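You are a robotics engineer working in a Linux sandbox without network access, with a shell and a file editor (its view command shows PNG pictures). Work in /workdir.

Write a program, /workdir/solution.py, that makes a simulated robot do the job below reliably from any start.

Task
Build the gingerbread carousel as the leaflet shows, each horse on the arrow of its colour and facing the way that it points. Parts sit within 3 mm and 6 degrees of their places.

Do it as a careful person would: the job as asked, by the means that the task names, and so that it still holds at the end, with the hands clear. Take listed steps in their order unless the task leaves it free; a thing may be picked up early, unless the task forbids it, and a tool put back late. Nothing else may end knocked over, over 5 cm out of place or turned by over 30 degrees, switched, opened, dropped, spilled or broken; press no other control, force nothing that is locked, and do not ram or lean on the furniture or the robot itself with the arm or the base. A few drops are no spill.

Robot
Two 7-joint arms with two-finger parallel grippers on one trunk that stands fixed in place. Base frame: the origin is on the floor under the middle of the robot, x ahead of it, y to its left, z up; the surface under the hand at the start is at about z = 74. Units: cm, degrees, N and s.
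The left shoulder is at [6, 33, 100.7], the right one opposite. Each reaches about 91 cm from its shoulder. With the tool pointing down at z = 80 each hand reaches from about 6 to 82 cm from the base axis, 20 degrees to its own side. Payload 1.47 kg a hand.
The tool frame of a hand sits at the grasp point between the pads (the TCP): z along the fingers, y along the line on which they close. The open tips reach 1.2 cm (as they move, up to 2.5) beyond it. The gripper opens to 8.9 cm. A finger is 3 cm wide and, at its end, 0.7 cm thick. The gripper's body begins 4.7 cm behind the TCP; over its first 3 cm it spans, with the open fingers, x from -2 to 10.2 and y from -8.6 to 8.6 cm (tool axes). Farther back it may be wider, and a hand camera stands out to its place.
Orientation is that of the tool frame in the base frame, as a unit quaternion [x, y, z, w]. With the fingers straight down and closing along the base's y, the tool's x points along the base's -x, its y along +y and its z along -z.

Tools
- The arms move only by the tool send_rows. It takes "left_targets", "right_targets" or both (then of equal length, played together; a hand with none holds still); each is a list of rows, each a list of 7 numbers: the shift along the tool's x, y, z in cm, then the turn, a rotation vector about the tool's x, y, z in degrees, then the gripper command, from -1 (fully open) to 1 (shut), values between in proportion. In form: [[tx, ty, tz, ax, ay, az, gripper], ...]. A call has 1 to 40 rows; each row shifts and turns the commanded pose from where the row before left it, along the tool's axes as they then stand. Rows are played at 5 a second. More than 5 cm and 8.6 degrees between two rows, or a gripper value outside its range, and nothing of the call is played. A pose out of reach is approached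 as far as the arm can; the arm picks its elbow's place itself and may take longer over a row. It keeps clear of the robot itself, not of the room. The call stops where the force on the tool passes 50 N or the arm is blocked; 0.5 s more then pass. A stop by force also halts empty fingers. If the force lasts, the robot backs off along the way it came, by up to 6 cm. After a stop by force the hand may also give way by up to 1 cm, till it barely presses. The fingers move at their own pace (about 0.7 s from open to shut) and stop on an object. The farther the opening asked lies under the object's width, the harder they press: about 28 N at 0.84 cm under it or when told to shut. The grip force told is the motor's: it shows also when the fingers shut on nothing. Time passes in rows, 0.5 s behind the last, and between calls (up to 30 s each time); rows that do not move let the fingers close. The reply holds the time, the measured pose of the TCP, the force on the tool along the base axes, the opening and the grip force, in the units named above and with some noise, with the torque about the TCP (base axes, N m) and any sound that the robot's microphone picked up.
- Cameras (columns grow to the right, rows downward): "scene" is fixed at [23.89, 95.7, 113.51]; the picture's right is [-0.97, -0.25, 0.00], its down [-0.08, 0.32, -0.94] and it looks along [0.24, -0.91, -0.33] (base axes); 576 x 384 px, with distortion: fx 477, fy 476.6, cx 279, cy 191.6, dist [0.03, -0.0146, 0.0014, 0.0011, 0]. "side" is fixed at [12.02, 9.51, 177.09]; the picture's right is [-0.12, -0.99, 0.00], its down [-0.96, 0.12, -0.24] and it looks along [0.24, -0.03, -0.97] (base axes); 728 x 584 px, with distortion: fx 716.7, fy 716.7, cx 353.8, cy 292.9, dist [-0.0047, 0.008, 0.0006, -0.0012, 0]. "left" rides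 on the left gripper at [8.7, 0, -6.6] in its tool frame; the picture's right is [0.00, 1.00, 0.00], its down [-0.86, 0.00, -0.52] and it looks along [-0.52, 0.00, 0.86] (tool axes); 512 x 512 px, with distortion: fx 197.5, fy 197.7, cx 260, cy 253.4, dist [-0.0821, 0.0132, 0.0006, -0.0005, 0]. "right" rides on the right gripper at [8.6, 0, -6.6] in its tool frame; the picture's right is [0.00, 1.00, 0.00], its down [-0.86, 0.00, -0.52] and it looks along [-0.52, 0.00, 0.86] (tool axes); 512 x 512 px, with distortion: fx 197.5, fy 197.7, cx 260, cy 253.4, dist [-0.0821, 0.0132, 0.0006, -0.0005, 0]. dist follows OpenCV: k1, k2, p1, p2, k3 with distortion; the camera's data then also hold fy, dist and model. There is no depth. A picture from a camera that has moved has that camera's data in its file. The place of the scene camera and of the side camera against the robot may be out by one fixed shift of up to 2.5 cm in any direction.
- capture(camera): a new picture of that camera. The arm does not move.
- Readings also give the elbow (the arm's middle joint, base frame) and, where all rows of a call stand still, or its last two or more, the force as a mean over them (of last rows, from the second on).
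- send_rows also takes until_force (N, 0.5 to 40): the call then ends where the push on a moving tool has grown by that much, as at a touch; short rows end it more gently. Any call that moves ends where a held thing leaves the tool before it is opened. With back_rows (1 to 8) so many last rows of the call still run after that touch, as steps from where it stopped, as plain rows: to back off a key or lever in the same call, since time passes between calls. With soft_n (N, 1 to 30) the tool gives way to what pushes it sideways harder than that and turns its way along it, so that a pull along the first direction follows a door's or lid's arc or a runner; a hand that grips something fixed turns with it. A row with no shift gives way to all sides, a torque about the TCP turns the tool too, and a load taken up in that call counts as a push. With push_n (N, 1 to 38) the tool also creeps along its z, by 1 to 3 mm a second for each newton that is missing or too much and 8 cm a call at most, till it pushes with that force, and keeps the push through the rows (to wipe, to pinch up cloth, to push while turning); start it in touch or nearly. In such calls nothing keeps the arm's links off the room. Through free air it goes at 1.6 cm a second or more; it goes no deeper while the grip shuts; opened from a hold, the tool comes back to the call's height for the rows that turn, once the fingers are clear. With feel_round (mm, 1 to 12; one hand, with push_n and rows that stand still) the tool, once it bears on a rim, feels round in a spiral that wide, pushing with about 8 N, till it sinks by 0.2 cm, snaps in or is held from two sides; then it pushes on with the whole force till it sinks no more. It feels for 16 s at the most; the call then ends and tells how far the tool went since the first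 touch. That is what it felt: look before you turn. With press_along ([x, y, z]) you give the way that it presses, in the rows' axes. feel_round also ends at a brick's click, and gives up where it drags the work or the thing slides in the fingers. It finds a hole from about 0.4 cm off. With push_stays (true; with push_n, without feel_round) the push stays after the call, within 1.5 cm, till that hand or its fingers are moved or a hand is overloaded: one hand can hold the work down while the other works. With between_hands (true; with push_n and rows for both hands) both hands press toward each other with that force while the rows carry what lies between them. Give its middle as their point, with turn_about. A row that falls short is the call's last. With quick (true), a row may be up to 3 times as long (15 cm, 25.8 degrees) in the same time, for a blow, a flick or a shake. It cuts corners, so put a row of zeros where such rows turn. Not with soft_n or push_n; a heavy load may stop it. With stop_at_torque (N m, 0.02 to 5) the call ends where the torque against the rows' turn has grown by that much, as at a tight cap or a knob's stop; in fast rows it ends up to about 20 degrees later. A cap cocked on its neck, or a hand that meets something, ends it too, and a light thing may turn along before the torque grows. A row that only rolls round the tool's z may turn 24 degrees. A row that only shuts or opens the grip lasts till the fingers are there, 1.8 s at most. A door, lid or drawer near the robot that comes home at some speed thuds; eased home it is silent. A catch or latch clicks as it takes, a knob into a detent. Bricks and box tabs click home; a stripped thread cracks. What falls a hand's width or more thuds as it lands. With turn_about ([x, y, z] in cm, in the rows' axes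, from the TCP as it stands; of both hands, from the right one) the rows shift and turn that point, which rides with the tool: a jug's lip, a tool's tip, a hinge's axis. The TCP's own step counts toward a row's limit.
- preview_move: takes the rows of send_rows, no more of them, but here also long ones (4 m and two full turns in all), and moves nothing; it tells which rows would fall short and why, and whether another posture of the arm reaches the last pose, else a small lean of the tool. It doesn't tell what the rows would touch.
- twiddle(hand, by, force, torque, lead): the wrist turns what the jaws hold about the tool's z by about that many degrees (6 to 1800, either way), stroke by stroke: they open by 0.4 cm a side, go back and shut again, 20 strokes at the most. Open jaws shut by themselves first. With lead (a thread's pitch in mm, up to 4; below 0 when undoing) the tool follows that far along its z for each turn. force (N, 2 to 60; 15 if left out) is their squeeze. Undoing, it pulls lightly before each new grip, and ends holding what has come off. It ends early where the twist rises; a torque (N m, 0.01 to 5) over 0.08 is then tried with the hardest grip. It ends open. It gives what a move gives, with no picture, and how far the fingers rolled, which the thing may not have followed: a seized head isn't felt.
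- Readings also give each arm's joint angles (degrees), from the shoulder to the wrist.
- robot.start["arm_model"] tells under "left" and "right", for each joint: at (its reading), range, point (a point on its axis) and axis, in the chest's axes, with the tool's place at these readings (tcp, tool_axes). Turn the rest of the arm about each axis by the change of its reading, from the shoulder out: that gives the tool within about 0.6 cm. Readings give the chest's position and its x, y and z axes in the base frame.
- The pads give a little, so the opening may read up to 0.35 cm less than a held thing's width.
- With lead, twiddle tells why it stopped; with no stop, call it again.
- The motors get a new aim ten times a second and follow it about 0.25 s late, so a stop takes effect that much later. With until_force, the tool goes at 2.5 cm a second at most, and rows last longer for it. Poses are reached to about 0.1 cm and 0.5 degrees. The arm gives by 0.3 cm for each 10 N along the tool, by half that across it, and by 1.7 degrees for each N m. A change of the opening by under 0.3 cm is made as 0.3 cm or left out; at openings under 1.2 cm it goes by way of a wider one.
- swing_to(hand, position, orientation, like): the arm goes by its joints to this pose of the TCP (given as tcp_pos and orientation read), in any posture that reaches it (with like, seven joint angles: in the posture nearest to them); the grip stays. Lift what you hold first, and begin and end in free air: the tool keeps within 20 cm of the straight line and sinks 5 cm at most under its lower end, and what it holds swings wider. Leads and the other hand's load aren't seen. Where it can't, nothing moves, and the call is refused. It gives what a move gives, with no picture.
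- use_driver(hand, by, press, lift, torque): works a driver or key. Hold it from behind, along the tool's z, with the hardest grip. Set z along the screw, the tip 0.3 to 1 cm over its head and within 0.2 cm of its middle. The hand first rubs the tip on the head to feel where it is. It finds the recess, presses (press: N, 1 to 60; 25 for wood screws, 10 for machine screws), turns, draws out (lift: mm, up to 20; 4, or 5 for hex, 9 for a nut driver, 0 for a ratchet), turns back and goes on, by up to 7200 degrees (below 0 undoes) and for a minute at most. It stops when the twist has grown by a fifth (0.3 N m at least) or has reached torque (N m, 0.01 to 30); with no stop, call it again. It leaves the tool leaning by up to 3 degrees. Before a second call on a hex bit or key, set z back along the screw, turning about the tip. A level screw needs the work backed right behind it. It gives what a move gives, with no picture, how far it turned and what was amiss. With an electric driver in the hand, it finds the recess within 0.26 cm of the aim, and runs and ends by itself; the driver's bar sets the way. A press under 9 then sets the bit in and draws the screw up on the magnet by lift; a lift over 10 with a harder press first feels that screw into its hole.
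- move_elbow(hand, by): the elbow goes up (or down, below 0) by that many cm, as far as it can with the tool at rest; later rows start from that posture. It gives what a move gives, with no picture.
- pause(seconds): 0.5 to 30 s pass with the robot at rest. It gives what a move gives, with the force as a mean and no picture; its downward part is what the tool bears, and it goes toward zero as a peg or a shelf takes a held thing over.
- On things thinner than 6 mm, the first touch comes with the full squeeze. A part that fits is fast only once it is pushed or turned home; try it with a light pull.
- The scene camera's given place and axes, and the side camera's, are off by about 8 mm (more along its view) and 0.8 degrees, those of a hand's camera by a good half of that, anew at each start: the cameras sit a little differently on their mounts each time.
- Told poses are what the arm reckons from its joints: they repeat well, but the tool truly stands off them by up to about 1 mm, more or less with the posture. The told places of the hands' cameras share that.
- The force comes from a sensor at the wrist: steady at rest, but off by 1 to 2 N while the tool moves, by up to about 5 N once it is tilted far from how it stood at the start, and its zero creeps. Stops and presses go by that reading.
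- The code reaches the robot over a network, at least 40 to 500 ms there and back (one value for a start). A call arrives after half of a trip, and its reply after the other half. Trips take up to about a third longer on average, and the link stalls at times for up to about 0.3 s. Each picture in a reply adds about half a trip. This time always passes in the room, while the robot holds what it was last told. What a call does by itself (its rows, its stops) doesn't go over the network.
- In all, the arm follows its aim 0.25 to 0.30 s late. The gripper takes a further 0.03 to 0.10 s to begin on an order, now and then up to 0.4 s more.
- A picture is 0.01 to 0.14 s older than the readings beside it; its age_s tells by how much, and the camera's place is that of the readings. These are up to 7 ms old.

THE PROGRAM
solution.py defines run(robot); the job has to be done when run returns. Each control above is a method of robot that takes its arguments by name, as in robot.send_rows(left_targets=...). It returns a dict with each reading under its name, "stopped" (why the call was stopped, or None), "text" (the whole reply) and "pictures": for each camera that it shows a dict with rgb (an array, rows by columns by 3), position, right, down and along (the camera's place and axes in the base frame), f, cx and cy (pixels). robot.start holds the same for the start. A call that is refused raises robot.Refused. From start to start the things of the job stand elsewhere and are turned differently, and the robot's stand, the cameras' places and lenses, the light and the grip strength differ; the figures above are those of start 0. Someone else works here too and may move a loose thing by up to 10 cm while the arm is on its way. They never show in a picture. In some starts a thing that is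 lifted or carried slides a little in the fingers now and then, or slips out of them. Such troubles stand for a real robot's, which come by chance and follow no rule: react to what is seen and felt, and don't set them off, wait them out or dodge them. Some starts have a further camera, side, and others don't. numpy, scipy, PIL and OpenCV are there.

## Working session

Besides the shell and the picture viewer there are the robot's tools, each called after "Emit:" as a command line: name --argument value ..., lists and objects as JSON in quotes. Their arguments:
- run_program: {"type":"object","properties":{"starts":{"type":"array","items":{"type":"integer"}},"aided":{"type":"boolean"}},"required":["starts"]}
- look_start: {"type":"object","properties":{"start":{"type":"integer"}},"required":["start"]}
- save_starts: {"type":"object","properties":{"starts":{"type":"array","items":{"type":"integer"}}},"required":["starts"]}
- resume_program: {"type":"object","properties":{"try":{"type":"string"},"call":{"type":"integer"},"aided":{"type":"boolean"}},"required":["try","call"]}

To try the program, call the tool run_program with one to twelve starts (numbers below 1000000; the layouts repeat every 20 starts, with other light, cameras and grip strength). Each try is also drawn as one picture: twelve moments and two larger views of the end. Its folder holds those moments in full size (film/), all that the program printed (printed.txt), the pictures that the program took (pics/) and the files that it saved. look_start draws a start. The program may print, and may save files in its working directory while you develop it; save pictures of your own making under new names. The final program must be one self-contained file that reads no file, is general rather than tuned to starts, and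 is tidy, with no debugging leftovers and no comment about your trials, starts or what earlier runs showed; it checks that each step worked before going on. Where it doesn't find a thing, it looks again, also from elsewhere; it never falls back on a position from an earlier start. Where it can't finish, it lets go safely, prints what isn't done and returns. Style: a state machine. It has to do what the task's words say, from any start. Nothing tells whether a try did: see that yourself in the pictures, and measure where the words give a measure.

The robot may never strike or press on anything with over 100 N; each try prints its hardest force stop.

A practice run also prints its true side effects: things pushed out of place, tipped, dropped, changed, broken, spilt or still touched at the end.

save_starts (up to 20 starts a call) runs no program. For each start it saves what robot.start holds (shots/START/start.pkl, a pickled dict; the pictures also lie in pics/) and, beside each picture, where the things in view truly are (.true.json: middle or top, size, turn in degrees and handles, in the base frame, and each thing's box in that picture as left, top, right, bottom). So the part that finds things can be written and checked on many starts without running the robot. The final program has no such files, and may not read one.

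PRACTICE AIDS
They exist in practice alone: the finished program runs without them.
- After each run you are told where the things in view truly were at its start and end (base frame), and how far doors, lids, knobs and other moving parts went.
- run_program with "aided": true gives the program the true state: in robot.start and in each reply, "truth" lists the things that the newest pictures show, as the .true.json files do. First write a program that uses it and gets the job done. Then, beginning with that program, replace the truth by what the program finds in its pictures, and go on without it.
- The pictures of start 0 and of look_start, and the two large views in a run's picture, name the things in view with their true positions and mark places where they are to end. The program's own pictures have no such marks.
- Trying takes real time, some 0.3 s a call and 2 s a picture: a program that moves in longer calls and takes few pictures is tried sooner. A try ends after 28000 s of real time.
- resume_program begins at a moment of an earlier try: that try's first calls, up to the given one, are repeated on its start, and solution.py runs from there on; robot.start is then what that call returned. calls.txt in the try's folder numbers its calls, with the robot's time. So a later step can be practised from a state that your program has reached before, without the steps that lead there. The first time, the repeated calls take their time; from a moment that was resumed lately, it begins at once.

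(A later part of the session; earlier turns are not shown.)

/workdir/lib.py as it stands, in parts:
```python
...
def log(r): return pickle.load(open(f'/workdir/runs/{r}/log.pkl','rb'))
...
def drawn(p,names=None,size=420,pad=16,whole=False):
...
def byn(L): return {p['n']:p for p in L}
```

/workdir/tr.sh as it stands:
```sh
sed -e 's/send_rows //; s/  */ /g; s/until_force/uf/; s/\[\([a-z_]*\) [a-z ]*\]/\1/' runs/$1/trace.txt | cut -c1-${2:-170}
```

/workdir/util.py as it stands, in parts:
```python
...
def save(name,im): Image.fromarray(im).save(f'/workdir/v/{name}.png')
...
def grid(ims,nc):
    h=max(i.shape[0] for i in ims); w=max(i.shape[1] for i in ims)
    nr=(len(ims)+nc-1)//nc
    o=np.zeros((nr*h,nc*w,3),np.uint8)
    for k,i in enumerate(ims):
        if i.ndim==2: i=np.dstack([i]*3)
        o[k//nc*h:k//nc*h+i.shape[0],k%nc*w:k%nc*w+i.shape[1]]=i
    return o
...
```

```bash
cd /workdir && cat src/e_job.py
```

```text
# ----------------------------------------------------------------------------------- the job

BASE_HEIGHT = 78.4      # first guess at the base's top; the calibration measures it
BOARD = -3.0            # the board's top, from the base's top


class Kind:
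    """What is known of one kind of part. Heights count from its origin, which is at its bottom."""

    def __init__(self, name, model, marks, waits, racked, hold, jaws, sinks, floor, symmetry=0, plain=None):
        self.name, self.model, self.marks, self.plain = name, model, marks, plain or model
        self.waits = waits              # height of its origin at the start, from the base's top
        self.racked = racked            # how deep it stands in its rack
        self.hold = hold                # height of the TCP in the grip
        self.clear, self.width = jaws[:2]   # the opening on the way down, and on the part
        self.under, self.squeeze = jaws[2:]     # how much less is asked for the grip, and the least force
        self.sinks = sinks              # how far it goes down from the first touch of its seat
        self.floor = floor              # height of what lies under the fingertips when it is seated
        self.symmetry = symmetry        # the turn that leaves it the same; 0 if it is round
        self.points = np.vstack([piece.points for piece in model])
        self.height = self.points[:, 2].max()
        self.radius = np.hypot(*self.points[:, :2].T).max()
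        self.flat = symmetry >= 180

    def slack(self, level, height, tilt=0, yaw=3):
        return level, level, height, tilt, tilt, yaw * bool(self.symmetry)


def horse_kind(colour):
    return Kind(colour + ' horse', horse_model(colour), [(colour, 4.3, 0, 0.8), (colour, 4.7, 0.8, 0.3)],
                -2.4, 1.2, 5.6, (2.0, 0.9, 0.085, 2), 1.6, 1.7, 360)


KINDS = {
    'column': Kind('column', COLUMN, [('wafer', z, 0.8, 0.9) for z in (1, 3, 5, 7)] + [('tan', 9.6, 0.8, 0.9), ('wafer', 0, 3, -0.3)],
                   BOARD, 0, 8.8, (5.0, 3.6, 0.085, 2), 1.6, 1.7, plain=PLAIN_COLUMN),
    'stick': Kind('stick', STICK, [('striped', z, radius, share) for z in range(3, 12) for radius, share in ((0, 0.9), (1.6, -1))],
                  -1.6, 1.6, 10.0, (2.2, 1.0, 0.215, 3), 1.6, 1.7, plain=PLAIN_STICK),
    'roof': Kind('roof', ROOF, [('brown', 0.8, 4.5, 0.8), ('brown', 0.8, 7, 0.8), ('white', 0, 11.5, 0.8)],
                 BOARD, 0, 3.5, (5.4, 4.0, 0.38, 4.5), 2.0, 0, 72, PLAIN_ROOF),
    'gumdrop': Kind('gumdrop', GUMDROP, [('green', 0.8, 0.4, 0.9), ('green', 1.6, 0, 0.9)],
                    BOARD, 0, 2.85, (3.5, 2.24, 0.085, 1.6), 1.2, 0.15),
    'cone': Kind('cone', CONE, [('tan', 1, 1.6, 0.9), ('tan', 3, 0.8, 0.9), ('tan', 5, 0, 0.9)],
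                 BOARD, 0, 2.75, (6.5, 5.2, 0.085, 2), 1.6, 0.15),
    'star': Kind('star', STAR, [('yellow', 3.6, 0, 0.9), ('yellow', 3.9, 0.5, 0.6)],
                 -1.6, 1.7, 5.5, (2.0, 0.8, 0.085, 2), 1.6, 1.6, 180),
}
BASE_MARKS = [(colour, 0, 6.4, 0.05) for colour in ARROW_COLOURS] + [('brown', 0, 3.4, 0.8)]


class Part:
    """One part. seat is its place in the base's frame; pose is where it was seen to wait (None: unknown)."""

    def __init__(self, kind, seat):
        self.kind, self.seat, self.pose, self.placed, self.tries = kind, seat, None, False, 0


def rack_shape(kind, T):
    """The top of the rack round a part that waits at T, as a list of (model, pose) pairs."""
    return [([Solid(None, disc(2.2, -0.5, kind.racked, sides=8))], T)] if kind.racked else []


def hand_clearance(tool, opening, points):
    """The least gap between points and the room that the hand sweeps as it comes down to this pose."""
    tip, half = finger_reach(opening), opening / 2
    blocks = [(-1.55, 1.55, half + 0.75, tip), (-1, 1, half + 1.5, tip - 0.8), (-1.4, 1.4, half + 3.3, tip - 4.2),
              (-1.4, 1.4, 5.8 + 0.32 * opening, tip - 5.3), (-3, 3.5, 5.9, -4.7), (-6, 6, 6, -7.3), (3, 10.6, 2.6, -5.8)]
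    x, y, z = apply(inverse(tool), points).T
    return min(np.max([back - x, x - front, abs(y) - side, z - low], axis=0).min(initial=9) for back, front, side, low in blocks)


class Job:
    """The state machine: each state is a method that returns the next one."""

    def __init__(self, robot):
        self.robot, readings = robot, dict(robot.start)
        self.arms = [Arm(robot, 'right', readings), Arm(robot, 'left', readings)]
        self.arm = self.part = self.grasp = self.base = None
        self.parts, self.parked = [], set()

    def run(self):
        state = self.find_base
        while state:
            try:
                state = state()
            except (Mishap, self.robot.Refused) as reason:
                print('Stopped:', reason)
                state = self.give_up if state != self.give_up else None

    # ---- what is where

    def known(self, but=None, base=None):
        """Every part of known place but one, with its pose."""
        base = self.base if base is None else base
        return [(part, base @ part.seat if part.placed else part.pose) for part in self.parts
                if part is not but and (part.placed or part.pose is not None)]

    def shapes(self, but=None, base=None):
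        """What may hide a part, as (model, pose) pairs."""
        racks = [shape for part, T in self.known() if not part.placed for shape in rack_shape(part.kind, T)]
        return [(part.kind.model, T) for part, T in self.known(but, base)] + racks

    def obstacles(self, but=None):
        return np.vstack([apply(self.base, disc(10.8, BOARD, -2.5) + disc(9.5, -1, 0))]
                         + [apply(T, part.kind.points) for part, T in self.known(but)])

    def nearest(self, name):
        """The part of this name whose seat is nearest to that of the present part."""
        return min((part for part in self.parts if part.kind.name == name), key=lambda part: apart(part.seat, self.part.seat))

    def free_height(self):
        """The TCP's height from which an empty hand may swing anywhere."""
        return max(self.obstacles()[:, 2].max(), self.base[2, 3] + 10) + 7.5

    def park(self, arm):
        if arm not in self.parked:
            self.rise(arm)
            y = arm.sign * max(28 if arm.side == 'right' else 45, arm.sign * self.base[1, 3] + 42)
            arm.swing(pointing_down((35, y, self.base[2, 3] + 30), 0))
            self.parked.add(arm)

    def use(self, arm):
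        """Gives the room over the table to one arm."""
        self.park(self.arms[1 - self.arms.index(arm)])
        self.parked.discard(arm)
        self.arm = arm

    def rise(self, arm):
        if arm.aim[2, 3] < self.free_height() - 0.5:
            arm.move((arm.within_reach(raised(arm.aim, self.free_height() - arm.aim[2, 3])), 3))

    def travel(self, goal):
        """Takes the empty hand to goal's place and turn, at a height clear of everything."""
        self.rise(self.arm)
        return self.arm.swing(self.arm.within_reach(raised(goal, max(0, self.free_height() - goal[2, 3]))))

    def recognise(self, views, kind, place):
        """The best pose of a standing part of this kind near a place, and how sure it is (1 at most)."""
        best, rack = (None, -1), rack_shape(kind, pose(place))
        for yaw in np.arange(0, kind.symmetry or 1, 15 if kind.flat else 6):
            found = best_pose(views, kind.plain, upright(place, yaw), level_changes(0.9, 0.3), rack, margin=2)
            best = max(best, found, key=lambda entry: entry[1])
        if best[1] < 0.3:
            return best[0], 0
        fit = Fit(views, kind.model, best[0], kind.slack(0.3, 0.02), rack)
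        return fit.pose, best[1] * fit.support

    def refine(self, view, part):
        """Measures a standing part near where it was seen. None if it isn't there."""
        kind, others = part.kind, self.shapes(but=part)
        T, _ = best_pose([view], kind.plain, part.pose, level_changes(0.6, 0.15, span(6, 3) if kind.symmetry else [0]), others)
        fit = Fit([view], kind.model, T, kind.slack(0.3, 0.02), others)
        return fit.pose if fit.support > 0.4 else None

    def spot(self, views):
        """Gives every part of unknown place the best place at which the views show one of its kind."""
        wanted = [part for part in self.parts if part.pose is None and not part.placed]
        for kind in sorted(dict.fromkeys(part.kind for part in wanted), key=lambda kind: -kind.radius):
            found = []
            for place in likely_places(views, kind.marks, self.base[2, 3] + kind.waits, max(2.2, kind.radius)):
                near = sorted((view for view in views if view.shows(view.project(place), 25)),
                              key=lambda view: np.linalg.norm(view.eye - place))[:3]
                if near and self.is_vacant(pose(place)):
                    found.append(self.recognise(near, kind, place))
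            found = [T for T, sureness in sorted(found, key=lambda entry: -entry[1]) if sureness > 0.2]
            found = [T for k, T in enumerate(found) if self.is_vacant(T) and all(apart(T, U) > 1.5 for U in found[:k])]
            parts = [part for part in wanted if part.kind is kind]
            for part, T in zip(parts, sorted(found[:len(parts)], key=lambda T: apart(T, self.base))):
                part.pose = T

    def is_vacant(self, T):
        taken = [(self.base, 10.5)] + [(U, 10 if part.kind.name == 'roof' else 1.6) for part, U in self.known()]
        return all(apart(T, U) > radius for U, radius in taken)

    def carousel_in(self, view):
        """The base's pose as this view shows it, by the roof once that is on. None if it isn't there."""
        roof = self.nearest('roof')
        model, seat = (ROOF, roof.seat) if roof.placed else (self.base_model, np.eye(4))
        others = self.shapes(but=roof if roof.placed else None)
        T, _ = best_pose([view], model, self.base @ seat, level_changes(0.45, 0.15), others)
        fit = Fit([view], model, T, (0.3, 0.3, 0.15, 0.3, 0.3, 0.7), others)
        return fit.pose @ inverse(seat) if fit.support > 0.5 else None

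    def seat_in(self, view):
        """Where the present part's origin is to end, as this view shows it. None if the carousel isn't there."""
        base = self.carousel_in(view)
        if base is None:
            return None
        self.base = upright((*base[:2, 3], self.base[2, 3]), yaw_of(base))
        seat = base @ self.part.seat
        if self.part.kind.name in ('gumdrop', 'star'):
            host = self.nearest('stick' if self.part.kind.name == 'gumdrop' else 'cone')
            T = Fit([view], host.kind.model, base @ host.seat, host.kind.slack(0.15, 0.02), self.shapes(host, base)).pose
            seat = shifted(seat, (T - base @ host.seat)[:3, 3])
        return seat

    # ---- getting ready

    def find_base(self):
        views = [View(picture) for picture in self.robot.start['pictures'].values()]
        for place in likely_places(views, BASE_MARKS, BASE_HEIGHT, 8)[:3]:
            misfit, base, colours = min((arrow_ring(view, place) for view in views), key=lambda entry: entry[0])
            if misfit < 0.8:
                self.base = base
                self.base_model = base_model(colours)
                self.list_parts(colours)
                return self.calibrate_cameras
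        raise Mishap('the base was not found')

    def list_parts(self, colours):
        """The parts in the leaflet's order."""
        seats = [(horse_kind(colour), raised(slot, -1.6)) for colour, slot in zip(colours, SLOTS)]
        seats += [(KINDS['column'], pose((0, 0, -1.6)))] + [(KINDS['stick'], raised(HOLES[k], -1.6)) for k in (1, 2, 0, 3, 4)]
        seats += [(KINDS['roof'], pose((0, 0, 8.0)))] + [(KINDS['gumdrop'], raised(hole, 8.8)) for hole in HOLES]
        seats += [(KINDS['cone'], pose((0, 0, 8.8))), (KINDS['star'], upright((0, 0, 12.94), 90))]
        self.parts = [Part(kind, seat) for kind, seat in seats]

    def calibrate_cameras(self):
        """Each hand camera sees the base from several sides and heights, which shows how it sits on its mount."""
        overview = []
        for arm in self.arms:
            self.use(arm)
            inward = unit((arm.shoulder[:3, 3] - self.base[:3, 3]) * [1, 1, 0])
            stations, fits = [], []
            for yaw, pitch, roll, back, height in ((120, 0, 0, 6, 26.6), (50, 0, 25, 6, 26.6), (0, -12, 0, 12, 29.6),
                                                   (-50, 0, -25, 6, 26.6), (-160, 25, 0, 0, 26.6)):
                tool = pointing_down((0, 0, 0), arm.heading(self.base) + arm.sign * yaw, pitch, -arm.sign * roll)
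                sight = apply(tool, (-0.25, 0, 0.97))
                stations.append(shifted(tool, self.base[:3, 3] + sight * height / sight[2] - apply(tool, CAMERA) + back * inward))
            stations += [pointing_down(self.base[:3, 3] + (0, 0, 8), arm.heading(self.base) + arm.sign * yaw) @ pose((-2, 0, 0)) for yaw in (-110, 50)]
            for station in stations:
                self.travel(station)
                if arm.aim[2, 3] > station[2, 3] + 0.1:
                    arm.move((station, 2.5))
                view = arm.look()
                T, _ = best_pose([view], self.base_model, self.base, level_changes(3, 0.25, span(3, 3)), margin=2)
                fit = Fit([view], self.base_model, T, (1, 1, 1, 2, 2, 2), reaches=(4, 3, 2, 1.5))
                if fit.support > 0.6:
                    fits.append((view, fit))
            mount, base, misfit = calibrate(fits, self.base)
            if arm is self.arms[0]:
                self.base = base
            arm.adopt([view for view, _ in fits], mount, self.base[:3, 3] - base[:3, 3])
            overview += self.overview(0)
        self.spot(overview)
        return self.choose

    def overview(self, turn_of_hand):
        """Two pictures of the working arm's side of the table."""
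        views = []
        for ahead, aside in ((-13, 18), (-1, 30)):
            self.travel(pointing_down(self.base[:3, 3] + (ahead, self.arm.sign * aside, 24), turn_of_hand))
            views.append(self.arm.look())
        return views

    # ---- one part

    def choose(self):
        """Takes the next part, the arm for it, and the hand's turn at both ends."""
        self.part = part = next((part for part in self.parts if not part.placed), None)
        if part is None:
            return self.finish
        if part.pose is None:
            return self.search
        part.tries += 1
        if part.tries > 6:
            raise Mishap(f'the {part.kind.name} could not be taken to its seat')
        kind, seat, points = part.kind, self.base @ part.seat, self.obstacles(but=part)

        def cost(arm, T, yaw):
            tool = pointing_down(T[:3, 3] + (0, 0, kind.hold), yaw)
            twist, reach = abs(wrap(yaw - arm.heading(T))), apart(T, arm.shoulder)
            return (20 * max(0, 1.0 - hand_clearance(tool, kind.clear, points)) + twist / 300 + max(0, twist - 150) / 4
                    + max(0, reach - 58) / 3 + max(0, 26 - reach) / 3 + reach / 100)

        plans = []
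        for arm in self.arms:
            picks = yaw_of(part.pose) + np.arange(0, 360, 180 if kind.flat else 72 if kind.symmetry else 15)
            pick_costs = [cost(arm, part.pose, yaw) for yaw in picks]
            if kind.symmetry:
                plans += [(price + cost(arm, seat, yaw + turned), arm, yaw, yaw + turned) for price, yaw in zip(pick_costs, picks)
                          for turned in yaw_of(seat) - yaw_of(part.pose) + np.arange(0, 360, kind.symmetry)]
            else:
                plans += [(min(pick_costs) + cost(arm, seat, yaw), arm, picks[np.argmin(pick_costs)], yaw) for yaw in picks]
        _, arm, self.pick_yaw, self.place_yaw = min(plans, key=lambda plan: plan[0] + 0.3 * (plan[1] is not self.arm))
        self.use(arm)
        return self.approach

    def search(self):
        """Looks for the part from several places."""
        for turn_of_hand in (0, 90, -90):
            for arm in sorted(self.arms, key=lambda arm: arm is not self.arm):
                self.use(arm)
                self.spot(self.overview(turn_of_hand))
                if self.part.pose is not None:
                    return self.choose
        raise Mishap(f'the {self.part.kind.name} was not found')

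    def approach(self):
        """Measures the part with the camera straight above it, and again with the fingers just over it."""
        arm, part, kind = self.arm, self.part, self.part.kind
        self.travel(pointing_down(part.pose[:3, 3], self.pick_yaw) @ pose(CAMERA * [-0.8, 0, 0]))
        arm.asked, views = kind.clear, []
        while len(views) < 2:
            if views:
                over = pointing_down(part.pose[:3, 3] + (0, 0, kind.height + 3.6), self.pick_yaw)
                arm.move((raised(over, max(0, self.free_height() - 4 - over[2, 3])), 2.5), (over, 2))
            views.append(arm.look())
            seen = self.refine(views[-1], part)
            if seen is None:
                part.pose = None
                self.spot(views[-1:])
                return self.choose
            self.pick_yaw += wrap(yaw_of(seen) - yaw_of(part.pose))
            part.pose, moved = seen, apart(seen, part.pose)
        if moved > 0.3:
            return self.choose
        part.pose = Fit(views, kind.model, part.pose, kind.slack(0.2, 0.12), self.shapes(but=part)).pose
        return self.take

    def take(self):
        arm, part, kind = self.arm, self.part, self.part.kind
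        goal = pointing_down(part.pose[:3, 3] + (0, 0, kind.hold), self.pick_yaw)
        if not (arm.lower(goal, 0.5, 4) and arm.pinch(kind.width, kind.under, kind.squeeze)):
            arm.grip(kind.clear)
            return self.choose
        self.grasp = inverse(arm.tool) @ part.pose
        self.grasp[1, 3] = 0
        part.pose = None
        return self.carry

    def holds(self):
        return self.arm.squeeze > 0.7 and abs(self.arm.opening - self.part.kind.width) < 0.3

    def over_seat(self, height):
        """The tool's pose that holds the part at this height over the mouth of its seat."""
        tool = pointing_down((0, 0, 0), self.place_yaw)
        return shifted(tool, (self.base @ self.part.seat)[:3, 3] + (0, 0, self.part.kind.sinks + height) - (tool @ self.grasp)[:3, 3])

    def carry(self):
        """Lifts the part and takes it to where the camera sees its seat, just clear of what stands on the way."""
        arm, kind = self.arm, self.part.kind
        start, goal = arm.aim, self.over_seat(2.5)
        if kind.name == 'roof':
            goal = raised(goal @ pose((-12, 0, 0)), 3)
        points, way = self.obstacles(), goal[:2, 3] - start[:2, 3]
        along = np.clip((points[:, :2] - start[:2, 3]) @ way / (way @ way), 0, 1)
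        aside = np.linalg.norm(points[:, :2] - start[:2, 3] - along[:, None] * way, axis=1)
        height = max(points[aside < kind.radius + 3.5, 2].max(initial=0) + kind.hold + 1.5, points[aside < 13, 2].max(initial=0) - 1,
                     goal[2, 3], start[2, 3] + kind.racked + 2)
        first, last = (raised(T, height - T[2, 3]) for T in (start, goal))
        arm.move((raised(start, kind.racked + 0.4), 0.5), (first, 2), *arm.level_way(first, last, 2))
        if self.holds():
            arm.lower(goal, 0.5, 3)
        self.misses = 0
        return self.line_up if self.holds() else self.lost

    def line_up(self):
        """Measures the held part and its seat in one picture."""
        arm, kind = self.arm, self.part.kind
        view = arm.look()
        slack = (0.05, 0.05, 0.04, 0.4, 0.5, 0.6 if kind.symmetry else 0)
        held = Fit([view], kind.model, view.tool @ self.grasp, slack, pivot=view.tool @ pose((0, 0, 1.2))).pose
        self.grasp = inverse(view.tool) @ held
        view.others.append((kind.model, held))
        self.seat = self.seat_in(view)
        if self.seat is None:
            raise Mishap('the carousel was not found')
        turned = (yaw_of(self.seat) - yaw_of(held) + kind.symmetry / 2) % kind.symmetry - kind.symmetry / 2 if kind.symmetry else 0
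        self.entry = upright(self.seat[:3, 3] + (0, 0, kind.sinks), turned) @ pose(-held[:3, 3]) @ arm.aim
        if apart(self.entry, arm.aim) > 1:
            arm.move((raised(self.entry, arm.aim[2, 3] - self.entry[2, 3]), 1.5))
        return self.enter

    def miss(self):
        """Where the held part's origin is, from the middle of its seat's mouth."""
        return (self.arm.tool @ self.grasp)[:3, 3] - self.seat[:3, 3] - (0, 0, self.part.kind.sinks)

    def enter(self):
        """Lowers the part a little way into its seat, and looks whether the rim has pushed it up in the fingers."""
        arm, kind = self.arm, self.part.kind
        radius, angle = 0.14 * np.ceil(self.misses / 4), np.pi / 2 * self.misses + np.pi / 4 * (self.misses > 4)
        target = np.array([radius * np.cos(angle), radius * np.sin(angle), 0.3])
        arm.move((raised(shifted(self.entry, target), 0.7), 0.6), (raised(shifted(self.entry, target), 0.2), 0.25))
        for _ in range(4):
            arm.move((shifted(arm.aim, (target - self.miss()) * [0.8, 0.8, 1]), 0.12))
            if np.linalg.norm((target - self.miss())[:2]) < 0.05:
                break
        arm.move((raised(arm.aim, -0.6 - self.miss()[2]), 0.12), until_force=2.5)
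        if not self.holds():
            return self.lost
        view = arm.look()
        others = [(self.base_model[:1], self.base)] + self.shapes()
        pivot, rises = view.tool @ pose((0, 0, 1.2)), lattice([0], [0], np.arange(0.1, -0.8, -0.1), [0], [0], [0])
        T, _ = best_pose([view], kind.model, view.tool @ self.grasp, rises, others, pivot)
        fit = Fit([view], kind.model, T, (0.02, 0.03, 0.2, 0, 0.3, 0), others, pivot)
        self.grasp = inverse(view.tool) @ fit.pose
        if self.miss()[2] < -0.35:
            return self.sink
        self.misses += 1
        if self.misses > 8:
            raise Mishap(f'the {kind.name} would not go into its seat')
        self.entry = shifted(arm.aim, -self.miss())
        return self.enter

    def sink(self):
        arm, kind = self.arm, self.part.kind
        room = arm.tool[2, 3] - finger_reach(kind.width) - self.seat[2, 3] - kind.floor - 0.12
        arm.lower(raised(arm.aim, -min(self.miss()[2] + kind.sinks + 0.03, room)), 0.15, 3)
        return self.release

    def release(self):
        arm, part = self.arm, self.part
        arm.grip(part.kind.clear)
        arm.move((raised(arm.aim, part.kind.height - part.kind.hold + 4), 1.2))
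        part.placed, self.grasp = True, None
        return self.check

    def check(self):
        part, kind = self.part, self.part.kind
        view = self.arm.look()
        base = self.carousel_in(view)
        others = [(self.base_model[:1], base)] + self.shapes(part, base)
        fit = Fit([view], kind.model, upright(self.seat[:3, 3], yaw_of(self.seat)), kind.slack(0.04, 0.2, 1, 2), others)
        return self.choose

    def lost(self):
        self.arm.grip(self.part.kind.clear)
        self.grasp = None
        return self.choose

    def finish(self):
        for arm in self.arms:
            self.park(arm)

    def give_up(self):
        print('Not done:', ', '.join(part.kind.name for part in self.parts if not part.placed))


def run(robot):
    Job(robot).run()
```

```bash
cd /workdir && cat dev.py devrun.py lib.py; ls runs; ls runs/016_start0; tail -20 runs/016_start0/calls.txt; sh tr.sh 016_start0 | tail -30
```

```text
import pickle, time
np.set_printoptions(precision=3,suppress=True,linewidth=220)
class Logged:
    def __init__(s,r): s.r=r; s.start=r.start; s.Refused=r.Refused; s.log=[]; s.last=r.start; s.tag=''; s.n=0; s.t0=time.time(); s.lines=[]
    def __getattr__(s,name):
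        def call(**kw):
            s.n+=1
            out=getattr(s.r,name)(**kw)
            if name=='capture':
                p=dict(out['pictures'][kw['camera']]); p.update(tag=s.tag,cam=kw['camera'],n=s.n,read={k:v for k,v in s.last.items() if k not in('pictures','arm_model')}); s.log.append(p)
            elif 't' in out:
                s.last=out; h=kw.get('hand') or ('left' if 'left_targets' in kw else 'right')
                extra={k:v for k,v in kw.items() if k in('until_force','push_n','soft_n','feel_round')}
                s.lines.append(f"#{s.n} t{out['t']:.1f} [{s.tag}] {name} {h} {len(kw.get(h+'_targets',[]))} {extra or ''} {out[h+'_tcp_pos']} {s.err(h,out)} F{out[h+'_force']} o{out[h+'_opening']} g{out[h+'_grip_force']} {(out['stopped'] or '')[:75]} {[l for l in out['text'].split(chr(10)) if 'heard' in l or 'felt' in l] or ''}")
            return out
        return call
    def err(s,h,out):
        j=s.__dict__.get('job')
        if j is None: return ''
        a=j.arms[h=='left']; e=np.add(out[h+'_tcp_pos'],a.offset)-a.aim[:3,3]
        t='e(%.2f %.2f %.2f)'%tuple(e)
        if j.grasp is not None and s.tag.startswith(('enter','sink')): t+=' m(%.2f %.2f %.2f)'%tuple(j.miss()+np.subtract(out[h+'_tcp_pos'],a.readings[h+'_tcp_pos']))
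        return t
    def say(s,*a): s.lines.append('   '+' '.join(map(str,a)))
    def dump(s):
        pickle.dump(s.log,open('log.pkl','wb')); open('trace.txt','w').write('\n'.join(s.lines)+'\n')
import traceback, base64, zlib
def snapshot(job):
    d={k:v for k,v in job.__dict__.items() if k not in('robot','arms','arm','parked','parts','part','base_model')}
    arms=[{k:v for k,v in a.__dict__.items() if k not in('robot','readings')} for a in job.arms]
    parts=[{k:v for k,v in p.__dict__.items() if k!='kind'} for p in job.parts]
    return dict(d=d,arms=arms,parts=parts,arm=job.arms.index(job.arm),parked=[job.arms.index(a) for a in job.parked],part=job.parts.index(job.part) if job.part else None,
                colours=[p.kind.name.split()[0] for p in job.parts[:5]],readings={k:v for k,v in job.arms[0].readings.items() if k not in('pictures',)})
def restore(r,S):
    r.start={**S['readings'],**r.start}
    job=Job(r); job.__dict__.update(S['d']); job.base_model=base_model(S['colours']); job.list_parts(S['colours'])
    for a,x in zip(job.arms,S['arms']): a.__dict__.update(x)
    for p,x in zip(job.parts,S['parts']): p.__dict__.update(x)
    job.arm=job.arms[S['arm']]; job.parked={job.arms[i] for i in S['parked']}; job.part=None if S['part'] is None else job.parts[S['part']]
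    return job
def run(robot):
    r=Logged(robot)
    if 'STATE' in globals():
        S=pickle.loads(zlib.decompress(base64.b64decode(STATE))); job=restore(r,S); state=getattr(job,S['state']); r.n=S['n']
    else: job=Job(r); state=job.find_base
    r.job=job
    if 'hook' in globals(): hook(job,r)
    init=Fit.__init__
    names={id(k.model):n for n,k in KINDS.items()}
    def fit(s,views,model,guess,slack,*a,**k):
        init(s,views,model,guess,slack,*a,**k); name=names.get(id(model),'base' if len(model)==22 else 'horse')
        if s.support>.35 or not r.tag.startswith(('calib','search')):
            rel=s.pose if job.base is None else inverse(job.base)@s.pose
            r.say('fit',name,f'sup {s.support:.2f} n {s.count}',s.change,'rel',rel[:3,3],f'yaw {yaw_of(rel):.1f} tilt {tilt_of(rel):.1f}')
        if r.log: r.log[-1].setdefault('fits',[]).append(dict(name=name,pose=s.pose,guess=guess,sup=s.support,uv=s.contours[-1].view.project(apply(s.pose,s.contours[-1].points)),w=s.contours[-1].weight,e=s.contours[-1].errors(s.pose)))
    Fit.__init__=fit
    states={}
    try:
        while state:
            name=state.__name__; r.tag=name+(' '+job.part.kind.name if job.part else ''); t=time.process_time(); n0=len(r.log); S=None
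            if job.arm is not None: S=snapshot(job); S.update(state=name,n=r.n); S=pickle.loads(pickle.dumps(S)); states[r.n,name]=S
            try: nxt=state()
            except (Mishap,r.Refused) as e:
                print('Stopped:',e); r.say('MISHAP',e); nxt=job.give_up if name!='give_up' else None
            extra=''
            if name in('enter','sink') and job.grasp is not None: extra=f'miss {job.miss()}'
            if name in('take','line_up','enter') and job.grasp is not None: extra+=f' grasp {unstep(job.grasp@turn("x",180))[:3]} tilt {tilt_of(job.grasp):.1f}'
            if name=='choose' and job.part is not None and hasattr(job,'pick_yaw'): extra=f'{job.part.kind.name} {job.arm.side} {job.pick_yaw:.0f} {job.place_yaw:.0f}'
            if name in('calibrate_cameras','search'): extra=str([(p.kind.name,None if p.pose is None else ((inverse(job.base)@p.pose)[:2,3].round(1).tolist(),round(yaw_of(p.pose)))) for p in job.parts if not p.placed])+str([(unstep(a.mount),a.offset,a.eye_offset) for a in job.arms])+str(job.base[:3,3])
            r.lines.append(f'== {r.tag} -> {nxt and nxt.__name__} n {r.n} cpu {time.process_time()-t:.1f} {extra}')
            for p in r.log[n0:]: p['ctx']=dict(mounts={a.side:(a.mount,a.eye_offset,a.cast,a.offset) for a in job.arms},base=job.base,grasp=job.grasp,before=S)
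            state=nxt
            if 'STOP' in globals() and STOP(job,r,state): break
    except BaseException:
        r.lines.append(traceback.format_exc()); raise
    finally:
        r.dump(); pickle.dump(states,open('states.pkl','wb')); print('real',round(time.time()-r.t0),'s')
import glob,pickle,sys,time
for _f in sorted(glob.glob('/workdir/src/*.py')): exec(compile(open(_f).read(),_f,'exec'))
from util import save,up,grid,load,truth
np.set_printoptions(precision=3,suppress=True,linewidth=200)
def log(r): return pickle.load(open(f'/workdir/runs/{r}/log.pkl','rb'))
def show(fit,k=4,i=0,pad=14,size=None):
    c=fit.contours[i]; uv=c.view.project(apply(fit.pose,c.points))
    if not len(uv): return np.zeros((10,10,3),np.uint8)
    lo=np.maximum(uv.min(0)-pad,0).astype(int); hi=(uv.max(0)+pad).astype(int)
    if size: k=size/(hi-lo).max()
    im=up(c.view.rgb[lo[1]:hi[1],lo[0]:hi[0]].astype(np.uint8),k)
    e=c.errors(fit.pose)
    for p,w,ee in zip(uv,c.weight,e):
        q=((p-lo+.5)*k-.5)
        cv2.circle(im,(int(round(q[0])),int(round(q[1]))),1,(0,255,0) if w>.2 and abs(ee)<.7 else (0,0,255) if w<=.2 else (255,0,255),-1)
    return im
def flat(view,T,w,h,res):
    u=(np.arange(int(w/res))-int(w/res)//2)*res; v=(np.arange(int(h/res))-int(h/res)//2)*res
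    P=apply(T,np.stack(np.broadcast_arrays(u[None,:],-v[:,None],0*u[None,:]),-1))
    uv=view.project(P).astype(np.float32)
    return cv2.remap(view.rgb,uv[...,0],uv[...,1],cv2.INTER_CUBIC).clip(0,255).astype(np.uint8)
def view_of(p):
    c=p['cam']; m=p['ctx']['mounts'][c]; v=View(p,m[0],m[1],m[2]); rd=p['read']
    v.tool=pose(rd[c+'_tcp_pos']+m[3],Rotation.from_quat(rd[c+'_orientation'])); v.others=[(hand_model(rd[c+'_opening']),v.tool)]; v.open_rows=307; return v
def drawn(p,names=None,size=420,pad=16,whole=False):
    v=view_of(p); fs=[f for f in p.get('fits',[]) if (names is None or f['name'] in names) and len(f['uv'])]
    if fs and not whole:
        uv=np.vstack([f['uv'] for f in fs]); lo=np.maximum(uv.min(0)-pad,0).astype(int); hi=np.minimum(uv.max(0)+pad,512).astype(int)
    else: lo,hi=np.array([0,0]),np.array([512,420])
    k=size/(hi-lo).max(); im=up((255*(v.rgb[lo[1]:hi[1],lo[0]:hi[0]]/240).clip(0,1)**.8).astype(np.uint8),k)
    for f in fs:
        for q,w,e in zip(f['uv'],f['w'],f['e']):
            q=(q-lo+.5)*k-.5; cv2.circle(im,(int(round(q[0])),int(round(q[1]))),1,(0,255,0) if w>.2 and abs(e)<.9 else (0,0,255) if w<=.2 else (255,0,255),-1)
    cv2.putText(im,f"{p['n']} {p['tag'][:14]}",(2,12),0,.45,(255,255,0)); return im
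def byn(L): return {p['n']:p for p in L}
002_start0
003_start0
004_start0
005_start0
005_start1
006_start2
007_start3
007_start4
007_start5
008_start0
008_start1
008_start19
008_start3
009_start7
010_start0
011_start0
012_start0
013_start0
014_start5
015_start0
016_start0
calls.txt
film
film.png
log.pkl
pics
printed.txt
solution.py
states.pkl
trace.txt
185 381.3 s capture
186 383.4 s send_rows
187 384.8 s swing_to
188 385.1 s capture
189 387.5 s swing_to
190 387.8 s capture
191 390.2 s send_rows
192 390.5 s capture
193 392.4 s send_rows
194 393.8 s swing_to
195 394.1 s capture
196 396.4 s send_rows
197 396.7 s capture
198 398.7 s send_rows
199 400.1 s swing_to
200 400.4 s capture
201 402.7 s swing_to
202 403.0 s capture
203 405.5 s send_rows
204 405.8 s capture
 fit stick sup 0.96 n 26 [ 0.058 -0.227 -0. 0. 0. 0. 0.007] rel [-11.362 -21.629 -1.6 ] yaw 0.1 tilt 0.0
== approach stick -> choose n 188 cpu 0.9 
== choose stick -> approach n 188 cpu 0.1 stick left 300 345
#189 t387.5 approach swing_to left 0 [33.17, -2.5, 95.9] e(-2.23 0.08 0.06) F[0.1, -0.6, 0.2] o2.23 g0.1 
 fit stick sup 0.91 n 22 [ 0.137 -0.188 -0. 0. 0. 0. -0.013] rel [-11.375 -21.667 -1.6 ] yaw 0.1 tilt 0.0
#191 t390.2 approach left 6 [36.77, -8.57, 91.92] e(0.05 -0.00 -0.02) F[0.6, -0.6, 0.0] o2.23 g0.1 
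 fit stick sup 0.59 n 75 [ 0.03 -0.028 -0. 0. 0. 0. -0.018] rel [-11.045 -22.144 -1.601] yaw 0.1 tilt 0.0
== approach stick -> choose n 192 cpu 0.6 
== choose stick -> approach n 192 cpu 0.1 stick left 300 345
#193 t392.4 approach left 3 [36.72, -8.62, 95.83] e(0.00 -0.05 -0.01) F[0.3, -0.5, 0.0] o2.23 g0.0 
#194 t393.8 approach swing_to left 0 [33.53, -3.05, 95.82] e(-3.19 5.52 -0.02) F[0.2, -0.5, 0.1] o2.23 g0.1 
 fit stick sup 0.92 n 24 [ 0.147 -0.101 -0. 0. 0. 0. -0.009] rel [-11.348 -21.646 -1.601] yaw 0.1 tilt 0.0
#196 t396.4 approach left 5 [36.77, -8.6, 91.95] e(0.03 -0.05 0.01) F[0.7, -0.3, 0.3] o2.23 g0.0 
 fit stick sup 0.55 n 74 [ 0.135 -0.186 -0.001 0. 0. 0. -0.032] rel [-10.911 -22.431 -1.602] yaw 0.1 tilt 0.0
== approach stick -> choose n 197 cpu 0.7 
== choose stick -> approach n 197 cpu 0.1 stick left 285 345
#198 t398.7 approach left 3 [36.75, -8.53, 95.82] e(0.01 0.02 -0.02) F[0.5, -0.7, 0.2] o2.23 g0.1 
#199 t400.1 approach swing_to left 0 [35.4, -2.6, 95.84] e(-1.34 5.95 0.00) F[0.6, -0.7, -0.1] o2.23 g0.1 
 fit stick sup 0.29 n 24 [ 0.025 -0.177 -0. 0. 0. 0. 0.004] rel [-10.886 -22.308 -1.602] yaw 0.1 tilt 0.0
 fit stick sup 0.78 n 25 [-0.224 0.3 0. 0. 0. 0. -0.005] rel [-11.344 -21.703 -1.6 ] yaw 0.1 tilt 0.0
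== approach stick -> choose n 200 cpu 0.8 
== choose stick -> approach n 200 cpu 0.1 stick left 300 345
#201 t402.7 approach swing_to left 0 [33.23, -2.63, 95.8] e(-2.15 -0.02 -0.04) F[0.4, -0.5, 0.2] o2.23 g0.0 
 fit stick sup 0.86 n 22 [ 0.134 -0.222 -0. 0. 0. 0. -0.008] rel [-11.36 -21.625 -1.6 ] yaw 0.1 tilt 0.0
#203 t405.5 approach left 6 [36.71, -8.48, 91.88] e(-0.02 0.05 -0.06) F[0.6, -0.5, 0.1] o2.23 g0.1 
 fit stick sup 0.50 n 74 [ 0.064 0.012 -0.001 0. 0. 0. -0.026] rel [-10.995 -22.212 -1.6 ] yaw 0.1 tilt 0.0
== approach stick -> choose n 204 cpu 0.6 
 MISHAP the stick could not be taken to its seat
== choose stick -> give_up n 204 cpu 0.0 stick left 300 345
== give_up stick -> None n 204 cpu 0.0 
```

View /workdir/start0/pics/000_side.png

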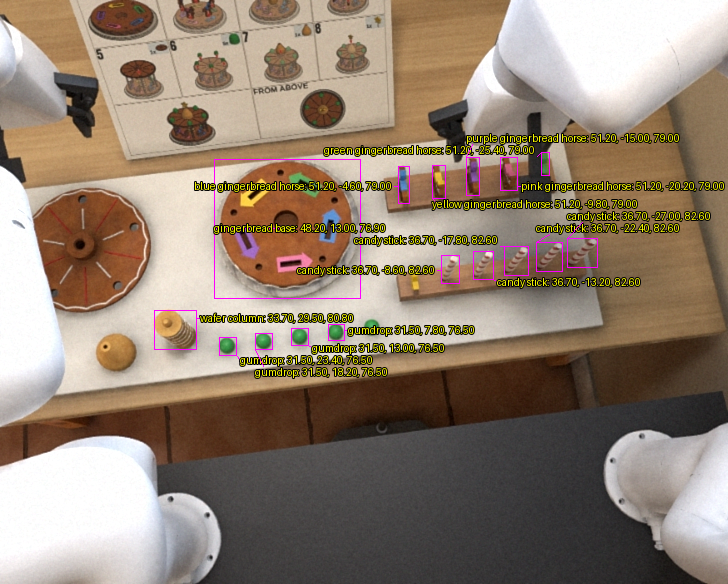

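```bash
cd /workdir && cat > t.py <<'E'
from lib import *
L=log('016_start0'); B=byn(L)
print([ (p['n'],p['tag']) for p in L][-16:])
ims=[drawn(B[n],['stick'],size=450,pad=25) for n in (190,192,195,197)]
save('s1',grid(ims,2))
E
python t.py; cat util.py; sh tr.sh 016_start0 | grep -n "stick" | head -30
```

```text
[(159, 'check green horse'), (163, 'approach column'), (165, 'approach column'), (172, 'line_up column'), (176, 'enter column'), (180, 'check column'), (183, 'approach stick'), (185, 'approach stick'), (188, 'approach stick'), (190, 'approach stick'), (192, 'approach stick'), (195, 'approach stick'), (197, 'approach stick'), (200, 'approach stick'), (202, 'approach stick'), (204, 'approach stick')]
import pickle, json, numpy as np, cv2
from PIL import Image
def load(s): return pickle.load(open(f'/workdir/shots/{s}/start.pkl','rb'))
def truth(s):
    return json.load(open(f'/workdir/shots/{s}/pics/000_scene.true.json'))['things']
def save(name,im): Image.fromarray(im).save(f'/workdir/v/{name}.png')
def up(im,k,interp=cv2.INTER_CUBIC): return cv2.resize(im,None,fx=k,fy=k,interpolation=interp)
def grid(ims,nc):
    h=max(i.shape[0] for i in ims); w=max(i.shape[1] for i in ims)
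    nr=(len(ims)+nc-1)//nc
    o=np.zeros((nr*h,nc*w,3),np.uint8)
    for k,i in enumerate(ims):
        if i.ndim==2: i=np.dstack([i]*3)
        o[k//nc*h:k//nc*h+i.shape[0],k%nc*w:k%nc*w+i.shape[1]]=i
    return o
def K(p): return np.array([[p['f'],0,p['cx']],[0,p['fy'],p['cy']],[0,0,1]])
def ray(p,uv):
    n=cv2.undistortPointsIter(np.array(uv,float).reshape(-1,1,2),K(p),np.array(p['dist'],float),None,None,(3,50,1e-9)).reshape(-1,2)
    R=np.array([p['right'],p['down'],p['along']])
    d=np.c_[n,np.ones(len(n))]@R
    return d/np.linalg.norm(d,axis=1,keepdims=True)
def onz(p,uv,z):
    d=ray(p,uv); o=np.array(p['position'])
    return o+d*((z-o[2])/d[:,2:3])
def tri(obs):
    A=np.zeros((3,3));b=np.zeros(3)
    for p,uv in obs:
        d=ray(p,uv)[0]; M=np.eye(3)-np.outer(d,d); A+=M; b+=M@np.array(p['position'])
    return np.linalg.solve(A,b)
np.set_printoptions(precision=2,suppress=True,linewidth=200)
from scipy.spatial.transform import Rotation as Rot
def proj(p,P):
    R=np.array([p['right'],p['down'],p['along']]); c=(np.asarray(P,float)-p['position'])@R.T
    x=c[...,0]/c[...,2]; y=c[...,1]/c[...,2]; r=x*x+y*y; k1,k2,p1,p2,k3=p['dist']
    g=1+r*(k1+r*(k2+r*k3))
    return np.stack([p['f']*(x*g+2*p1*x*y+p2*(r+2*x*x))+p['cx'],p['fy']*(y*g+p1*(r+2*y*y)+2*p2*x*y)+p['cy']],-1)
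def rect(p,o,ex,ey,w,h,res):
    u=(np.arange(int(w/res))-int(w/res)//2)*res; v=(np.arange(int(h/res))-int(h/res)//2)*res
    P=np.array(o)+u[None,:,None]*np.array(ex)-v[:,None,None]*np.array(ey)
    uv=proj(p,P).astype(np.float32)
    return cv2.remap(p['rgb'],uv[...,0],uv[...,1],cv2.INTER_CUBIC)
def ruled(im,res,step=1.0):
    im=im.copy();h,w=im.shape[:2];o=im.copy()
    for k in range(-30,31):
        c=(0,255,255) if k%5==0 else (255,255,255)
        cv2.line(o,(int(w//2+k*step/res),0),(int(w//2+k*step/res),h),c,1);cv2.line(o,(0,int(h//2+k*step/res)),(w,int(h//2+k*step/res)),c,1)
    return cv2.addWeighted(im,.7,o,.3,0)
def fk(m,q):
    R=Rot.identity();t=np.zeros(3);pts=[]
    for a,pt,ax,qq in zip(m['at'],m['point'],m['axis'],q):
        pt=np.array(pt);pts.append(R.apply(pt)+t); r=Rot.from_rotvec(np.array(ax)/np.linalg.norm(ax)*np.radians(qq-a))
        t=t+R.apply(pt-r.apply(pt));R=R*r
    pts.append(R.apply(m['tcp'])+t)
    return np.array(pts)+[0,0,100.7]
def plot(x,y,c=None,w=760,h=500,title=''):
    im=np.full((h,w,3),255,np.uint8); x=np.asarray(x,float); y=np.asarray(y,float)
    X=lambda v:(45+(v-x.min())/(np.ptp(x)+1e-9)*(w-60)); Y=lambda v:(h-25-(v-y.min())/(np.ptp(y)+1e-9)*(h-50))
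    for v in np.linspace(x.min(),x.max(),9): cv2.line(im,(int(X(v)),20),(int(X(v)),h-25),(225,225,225)); cv2.putText(im,'%.2f'%v,(int(X(v))-15,h-8),0,.4,(0,0,0))
    for v in np.linspace(y.min(),y.max(),9): cv2.line(im,(45,int(Y(v))),(w,int(Y(v))),(225,225,225)); cv2.putText(im,'%.2f'%v,(2,int(Y(v))),0,.4,(0,0,0))
    c=np.zeros(len(x)) if c is None else (np.asarray(c,float)-np.min(c))/(np.ptp(c)+1e-9)
    col=cv2.applyColorMap((c*255).astype(np.uint8)[None],cv2.COLORMAP_JET)[0][:,::-1]
    for a,b,k in zip(X(x),Y(y),col): cv2.circle(im,(int(a),int(b)),4,tuple(map(int,k)),-1)
    cv2.putText(im,title,(50,14),0,.5,(0,0,0)); return im
180:== choose column -> approach n 180 cpu 0.1 stick left 300 345
183: fit stick sup 0.81 n 21 [ 0.136 -0.198 -0. 0. 0. 0. -0.01 ] rel [-11.34 -21.653 -1.602] yaw 0.1 tilt 0.0
185: fit stick sup 0.52 n 74 [ 0.146 -0.151 -0.001 0. 0. 0. -0.038] rel [-10.893 -22.404 -1.603] yaw 0.1 tilt 0.0
186:== approach stick -> choose n 185 cpu 0.8 
187:== choose stick -> approach n 185 cpu 0.1 stick left 285 345
190: fit stick sup 0.34 n 22 [ 0.007 -0.169 0. 0. 0. 0. 0.008] rel [-10.886 -22.273 -1.603] yaw 0.1 tilt 0.0
191: fit stick sup 0.96 n 26 [ 0.058 -0.227 -0. 0. 0. 0. 0.007] rel [-11.362 -21.629 -1.6 ] yaw 0.1 tilt 0.0
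192:== approach stick -> choose n 188 cpu 0.9 
193:== choose stick -> approach n 188 cpu 0.1 stick left 300 345
195: fit stick sup 0.91 n 22 [ 0.137 -0.188 -0. 0. 0. 0. -0.013] rel [-11.375 -21.667 -1.6 ] yaw 0.1 tilt 0.0
197: fit stick sup 0.59 n 75 [ 0.03 -0.028 -0. 0. 0. 0. -0.018] rel [-11.045 -22.144 -1.601] yaw 0.1 tilt 0.0
198:== approach stick -> choose n 192 cpu 0.6 
199:== choose stick -> approach n 192 cpu 0.1 stick left 300 345
202: fit stick sup 0.92 n 24 [ 0.147 -0.101 -0. 0. 0. 0. -0.009] rel [-11.348 -21.646 -1.601] yaw 0.1 tilt 0.0
204: fit stick sup 0.55 n 74 [ 0.135 -0.186 -0.001 0. 0. 0. -0.032] rel [-10.911 -22.431 -1.602] yaw 0.1 tilt 0.0
205:== approach stick -> choose n 197 cpu 0.7 
206:== choose stick -> approach n 197 cpu 0.1 stick left 285 345
209: fit stick sup 0.29 n 24 [ 0.025 -0.177 -0. 0. 0. 0. 0.004] rel [-10.886 -22.308 -1.602] yaw 0.1 tilt 0.0
210: fit stick sup 0.78 n 25 [-0.224 0.3 0. 0. 0. 0. -0.005] rel [-11.344 -21.703 -1.6 ] yaw 0.1 tilt 0.0
211:== approach stick -> choose n 200 cpu 0.8 
212:== choose stick -> approach n 200 cpu 0.1 stick left 300 345
214: fit stick sup 0.86 n 22 [ 0.134 -0.222 -0. 0. 0. 0. -0.008] rel [-11.36 -21.625 -1.6 ] yaw 0.1 tilt 0.0
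216: fit stick sup 0.50 n 74 [ 0.064 0.012 -0.001 0. 0. 0. -0.026] rel [-10.995 -22.212 -1.6 ] yaw 0.1 tilt 0.0
217:== approach stick -> choose n 204 cpu 0.6 
218: MISHAP the stick could not be taken to its seat
219:== choose stick -> give_up n 204 cpu 0.0 stick left 300 345
220:== give_up stick -> None n 204 cpu 0.0 
```

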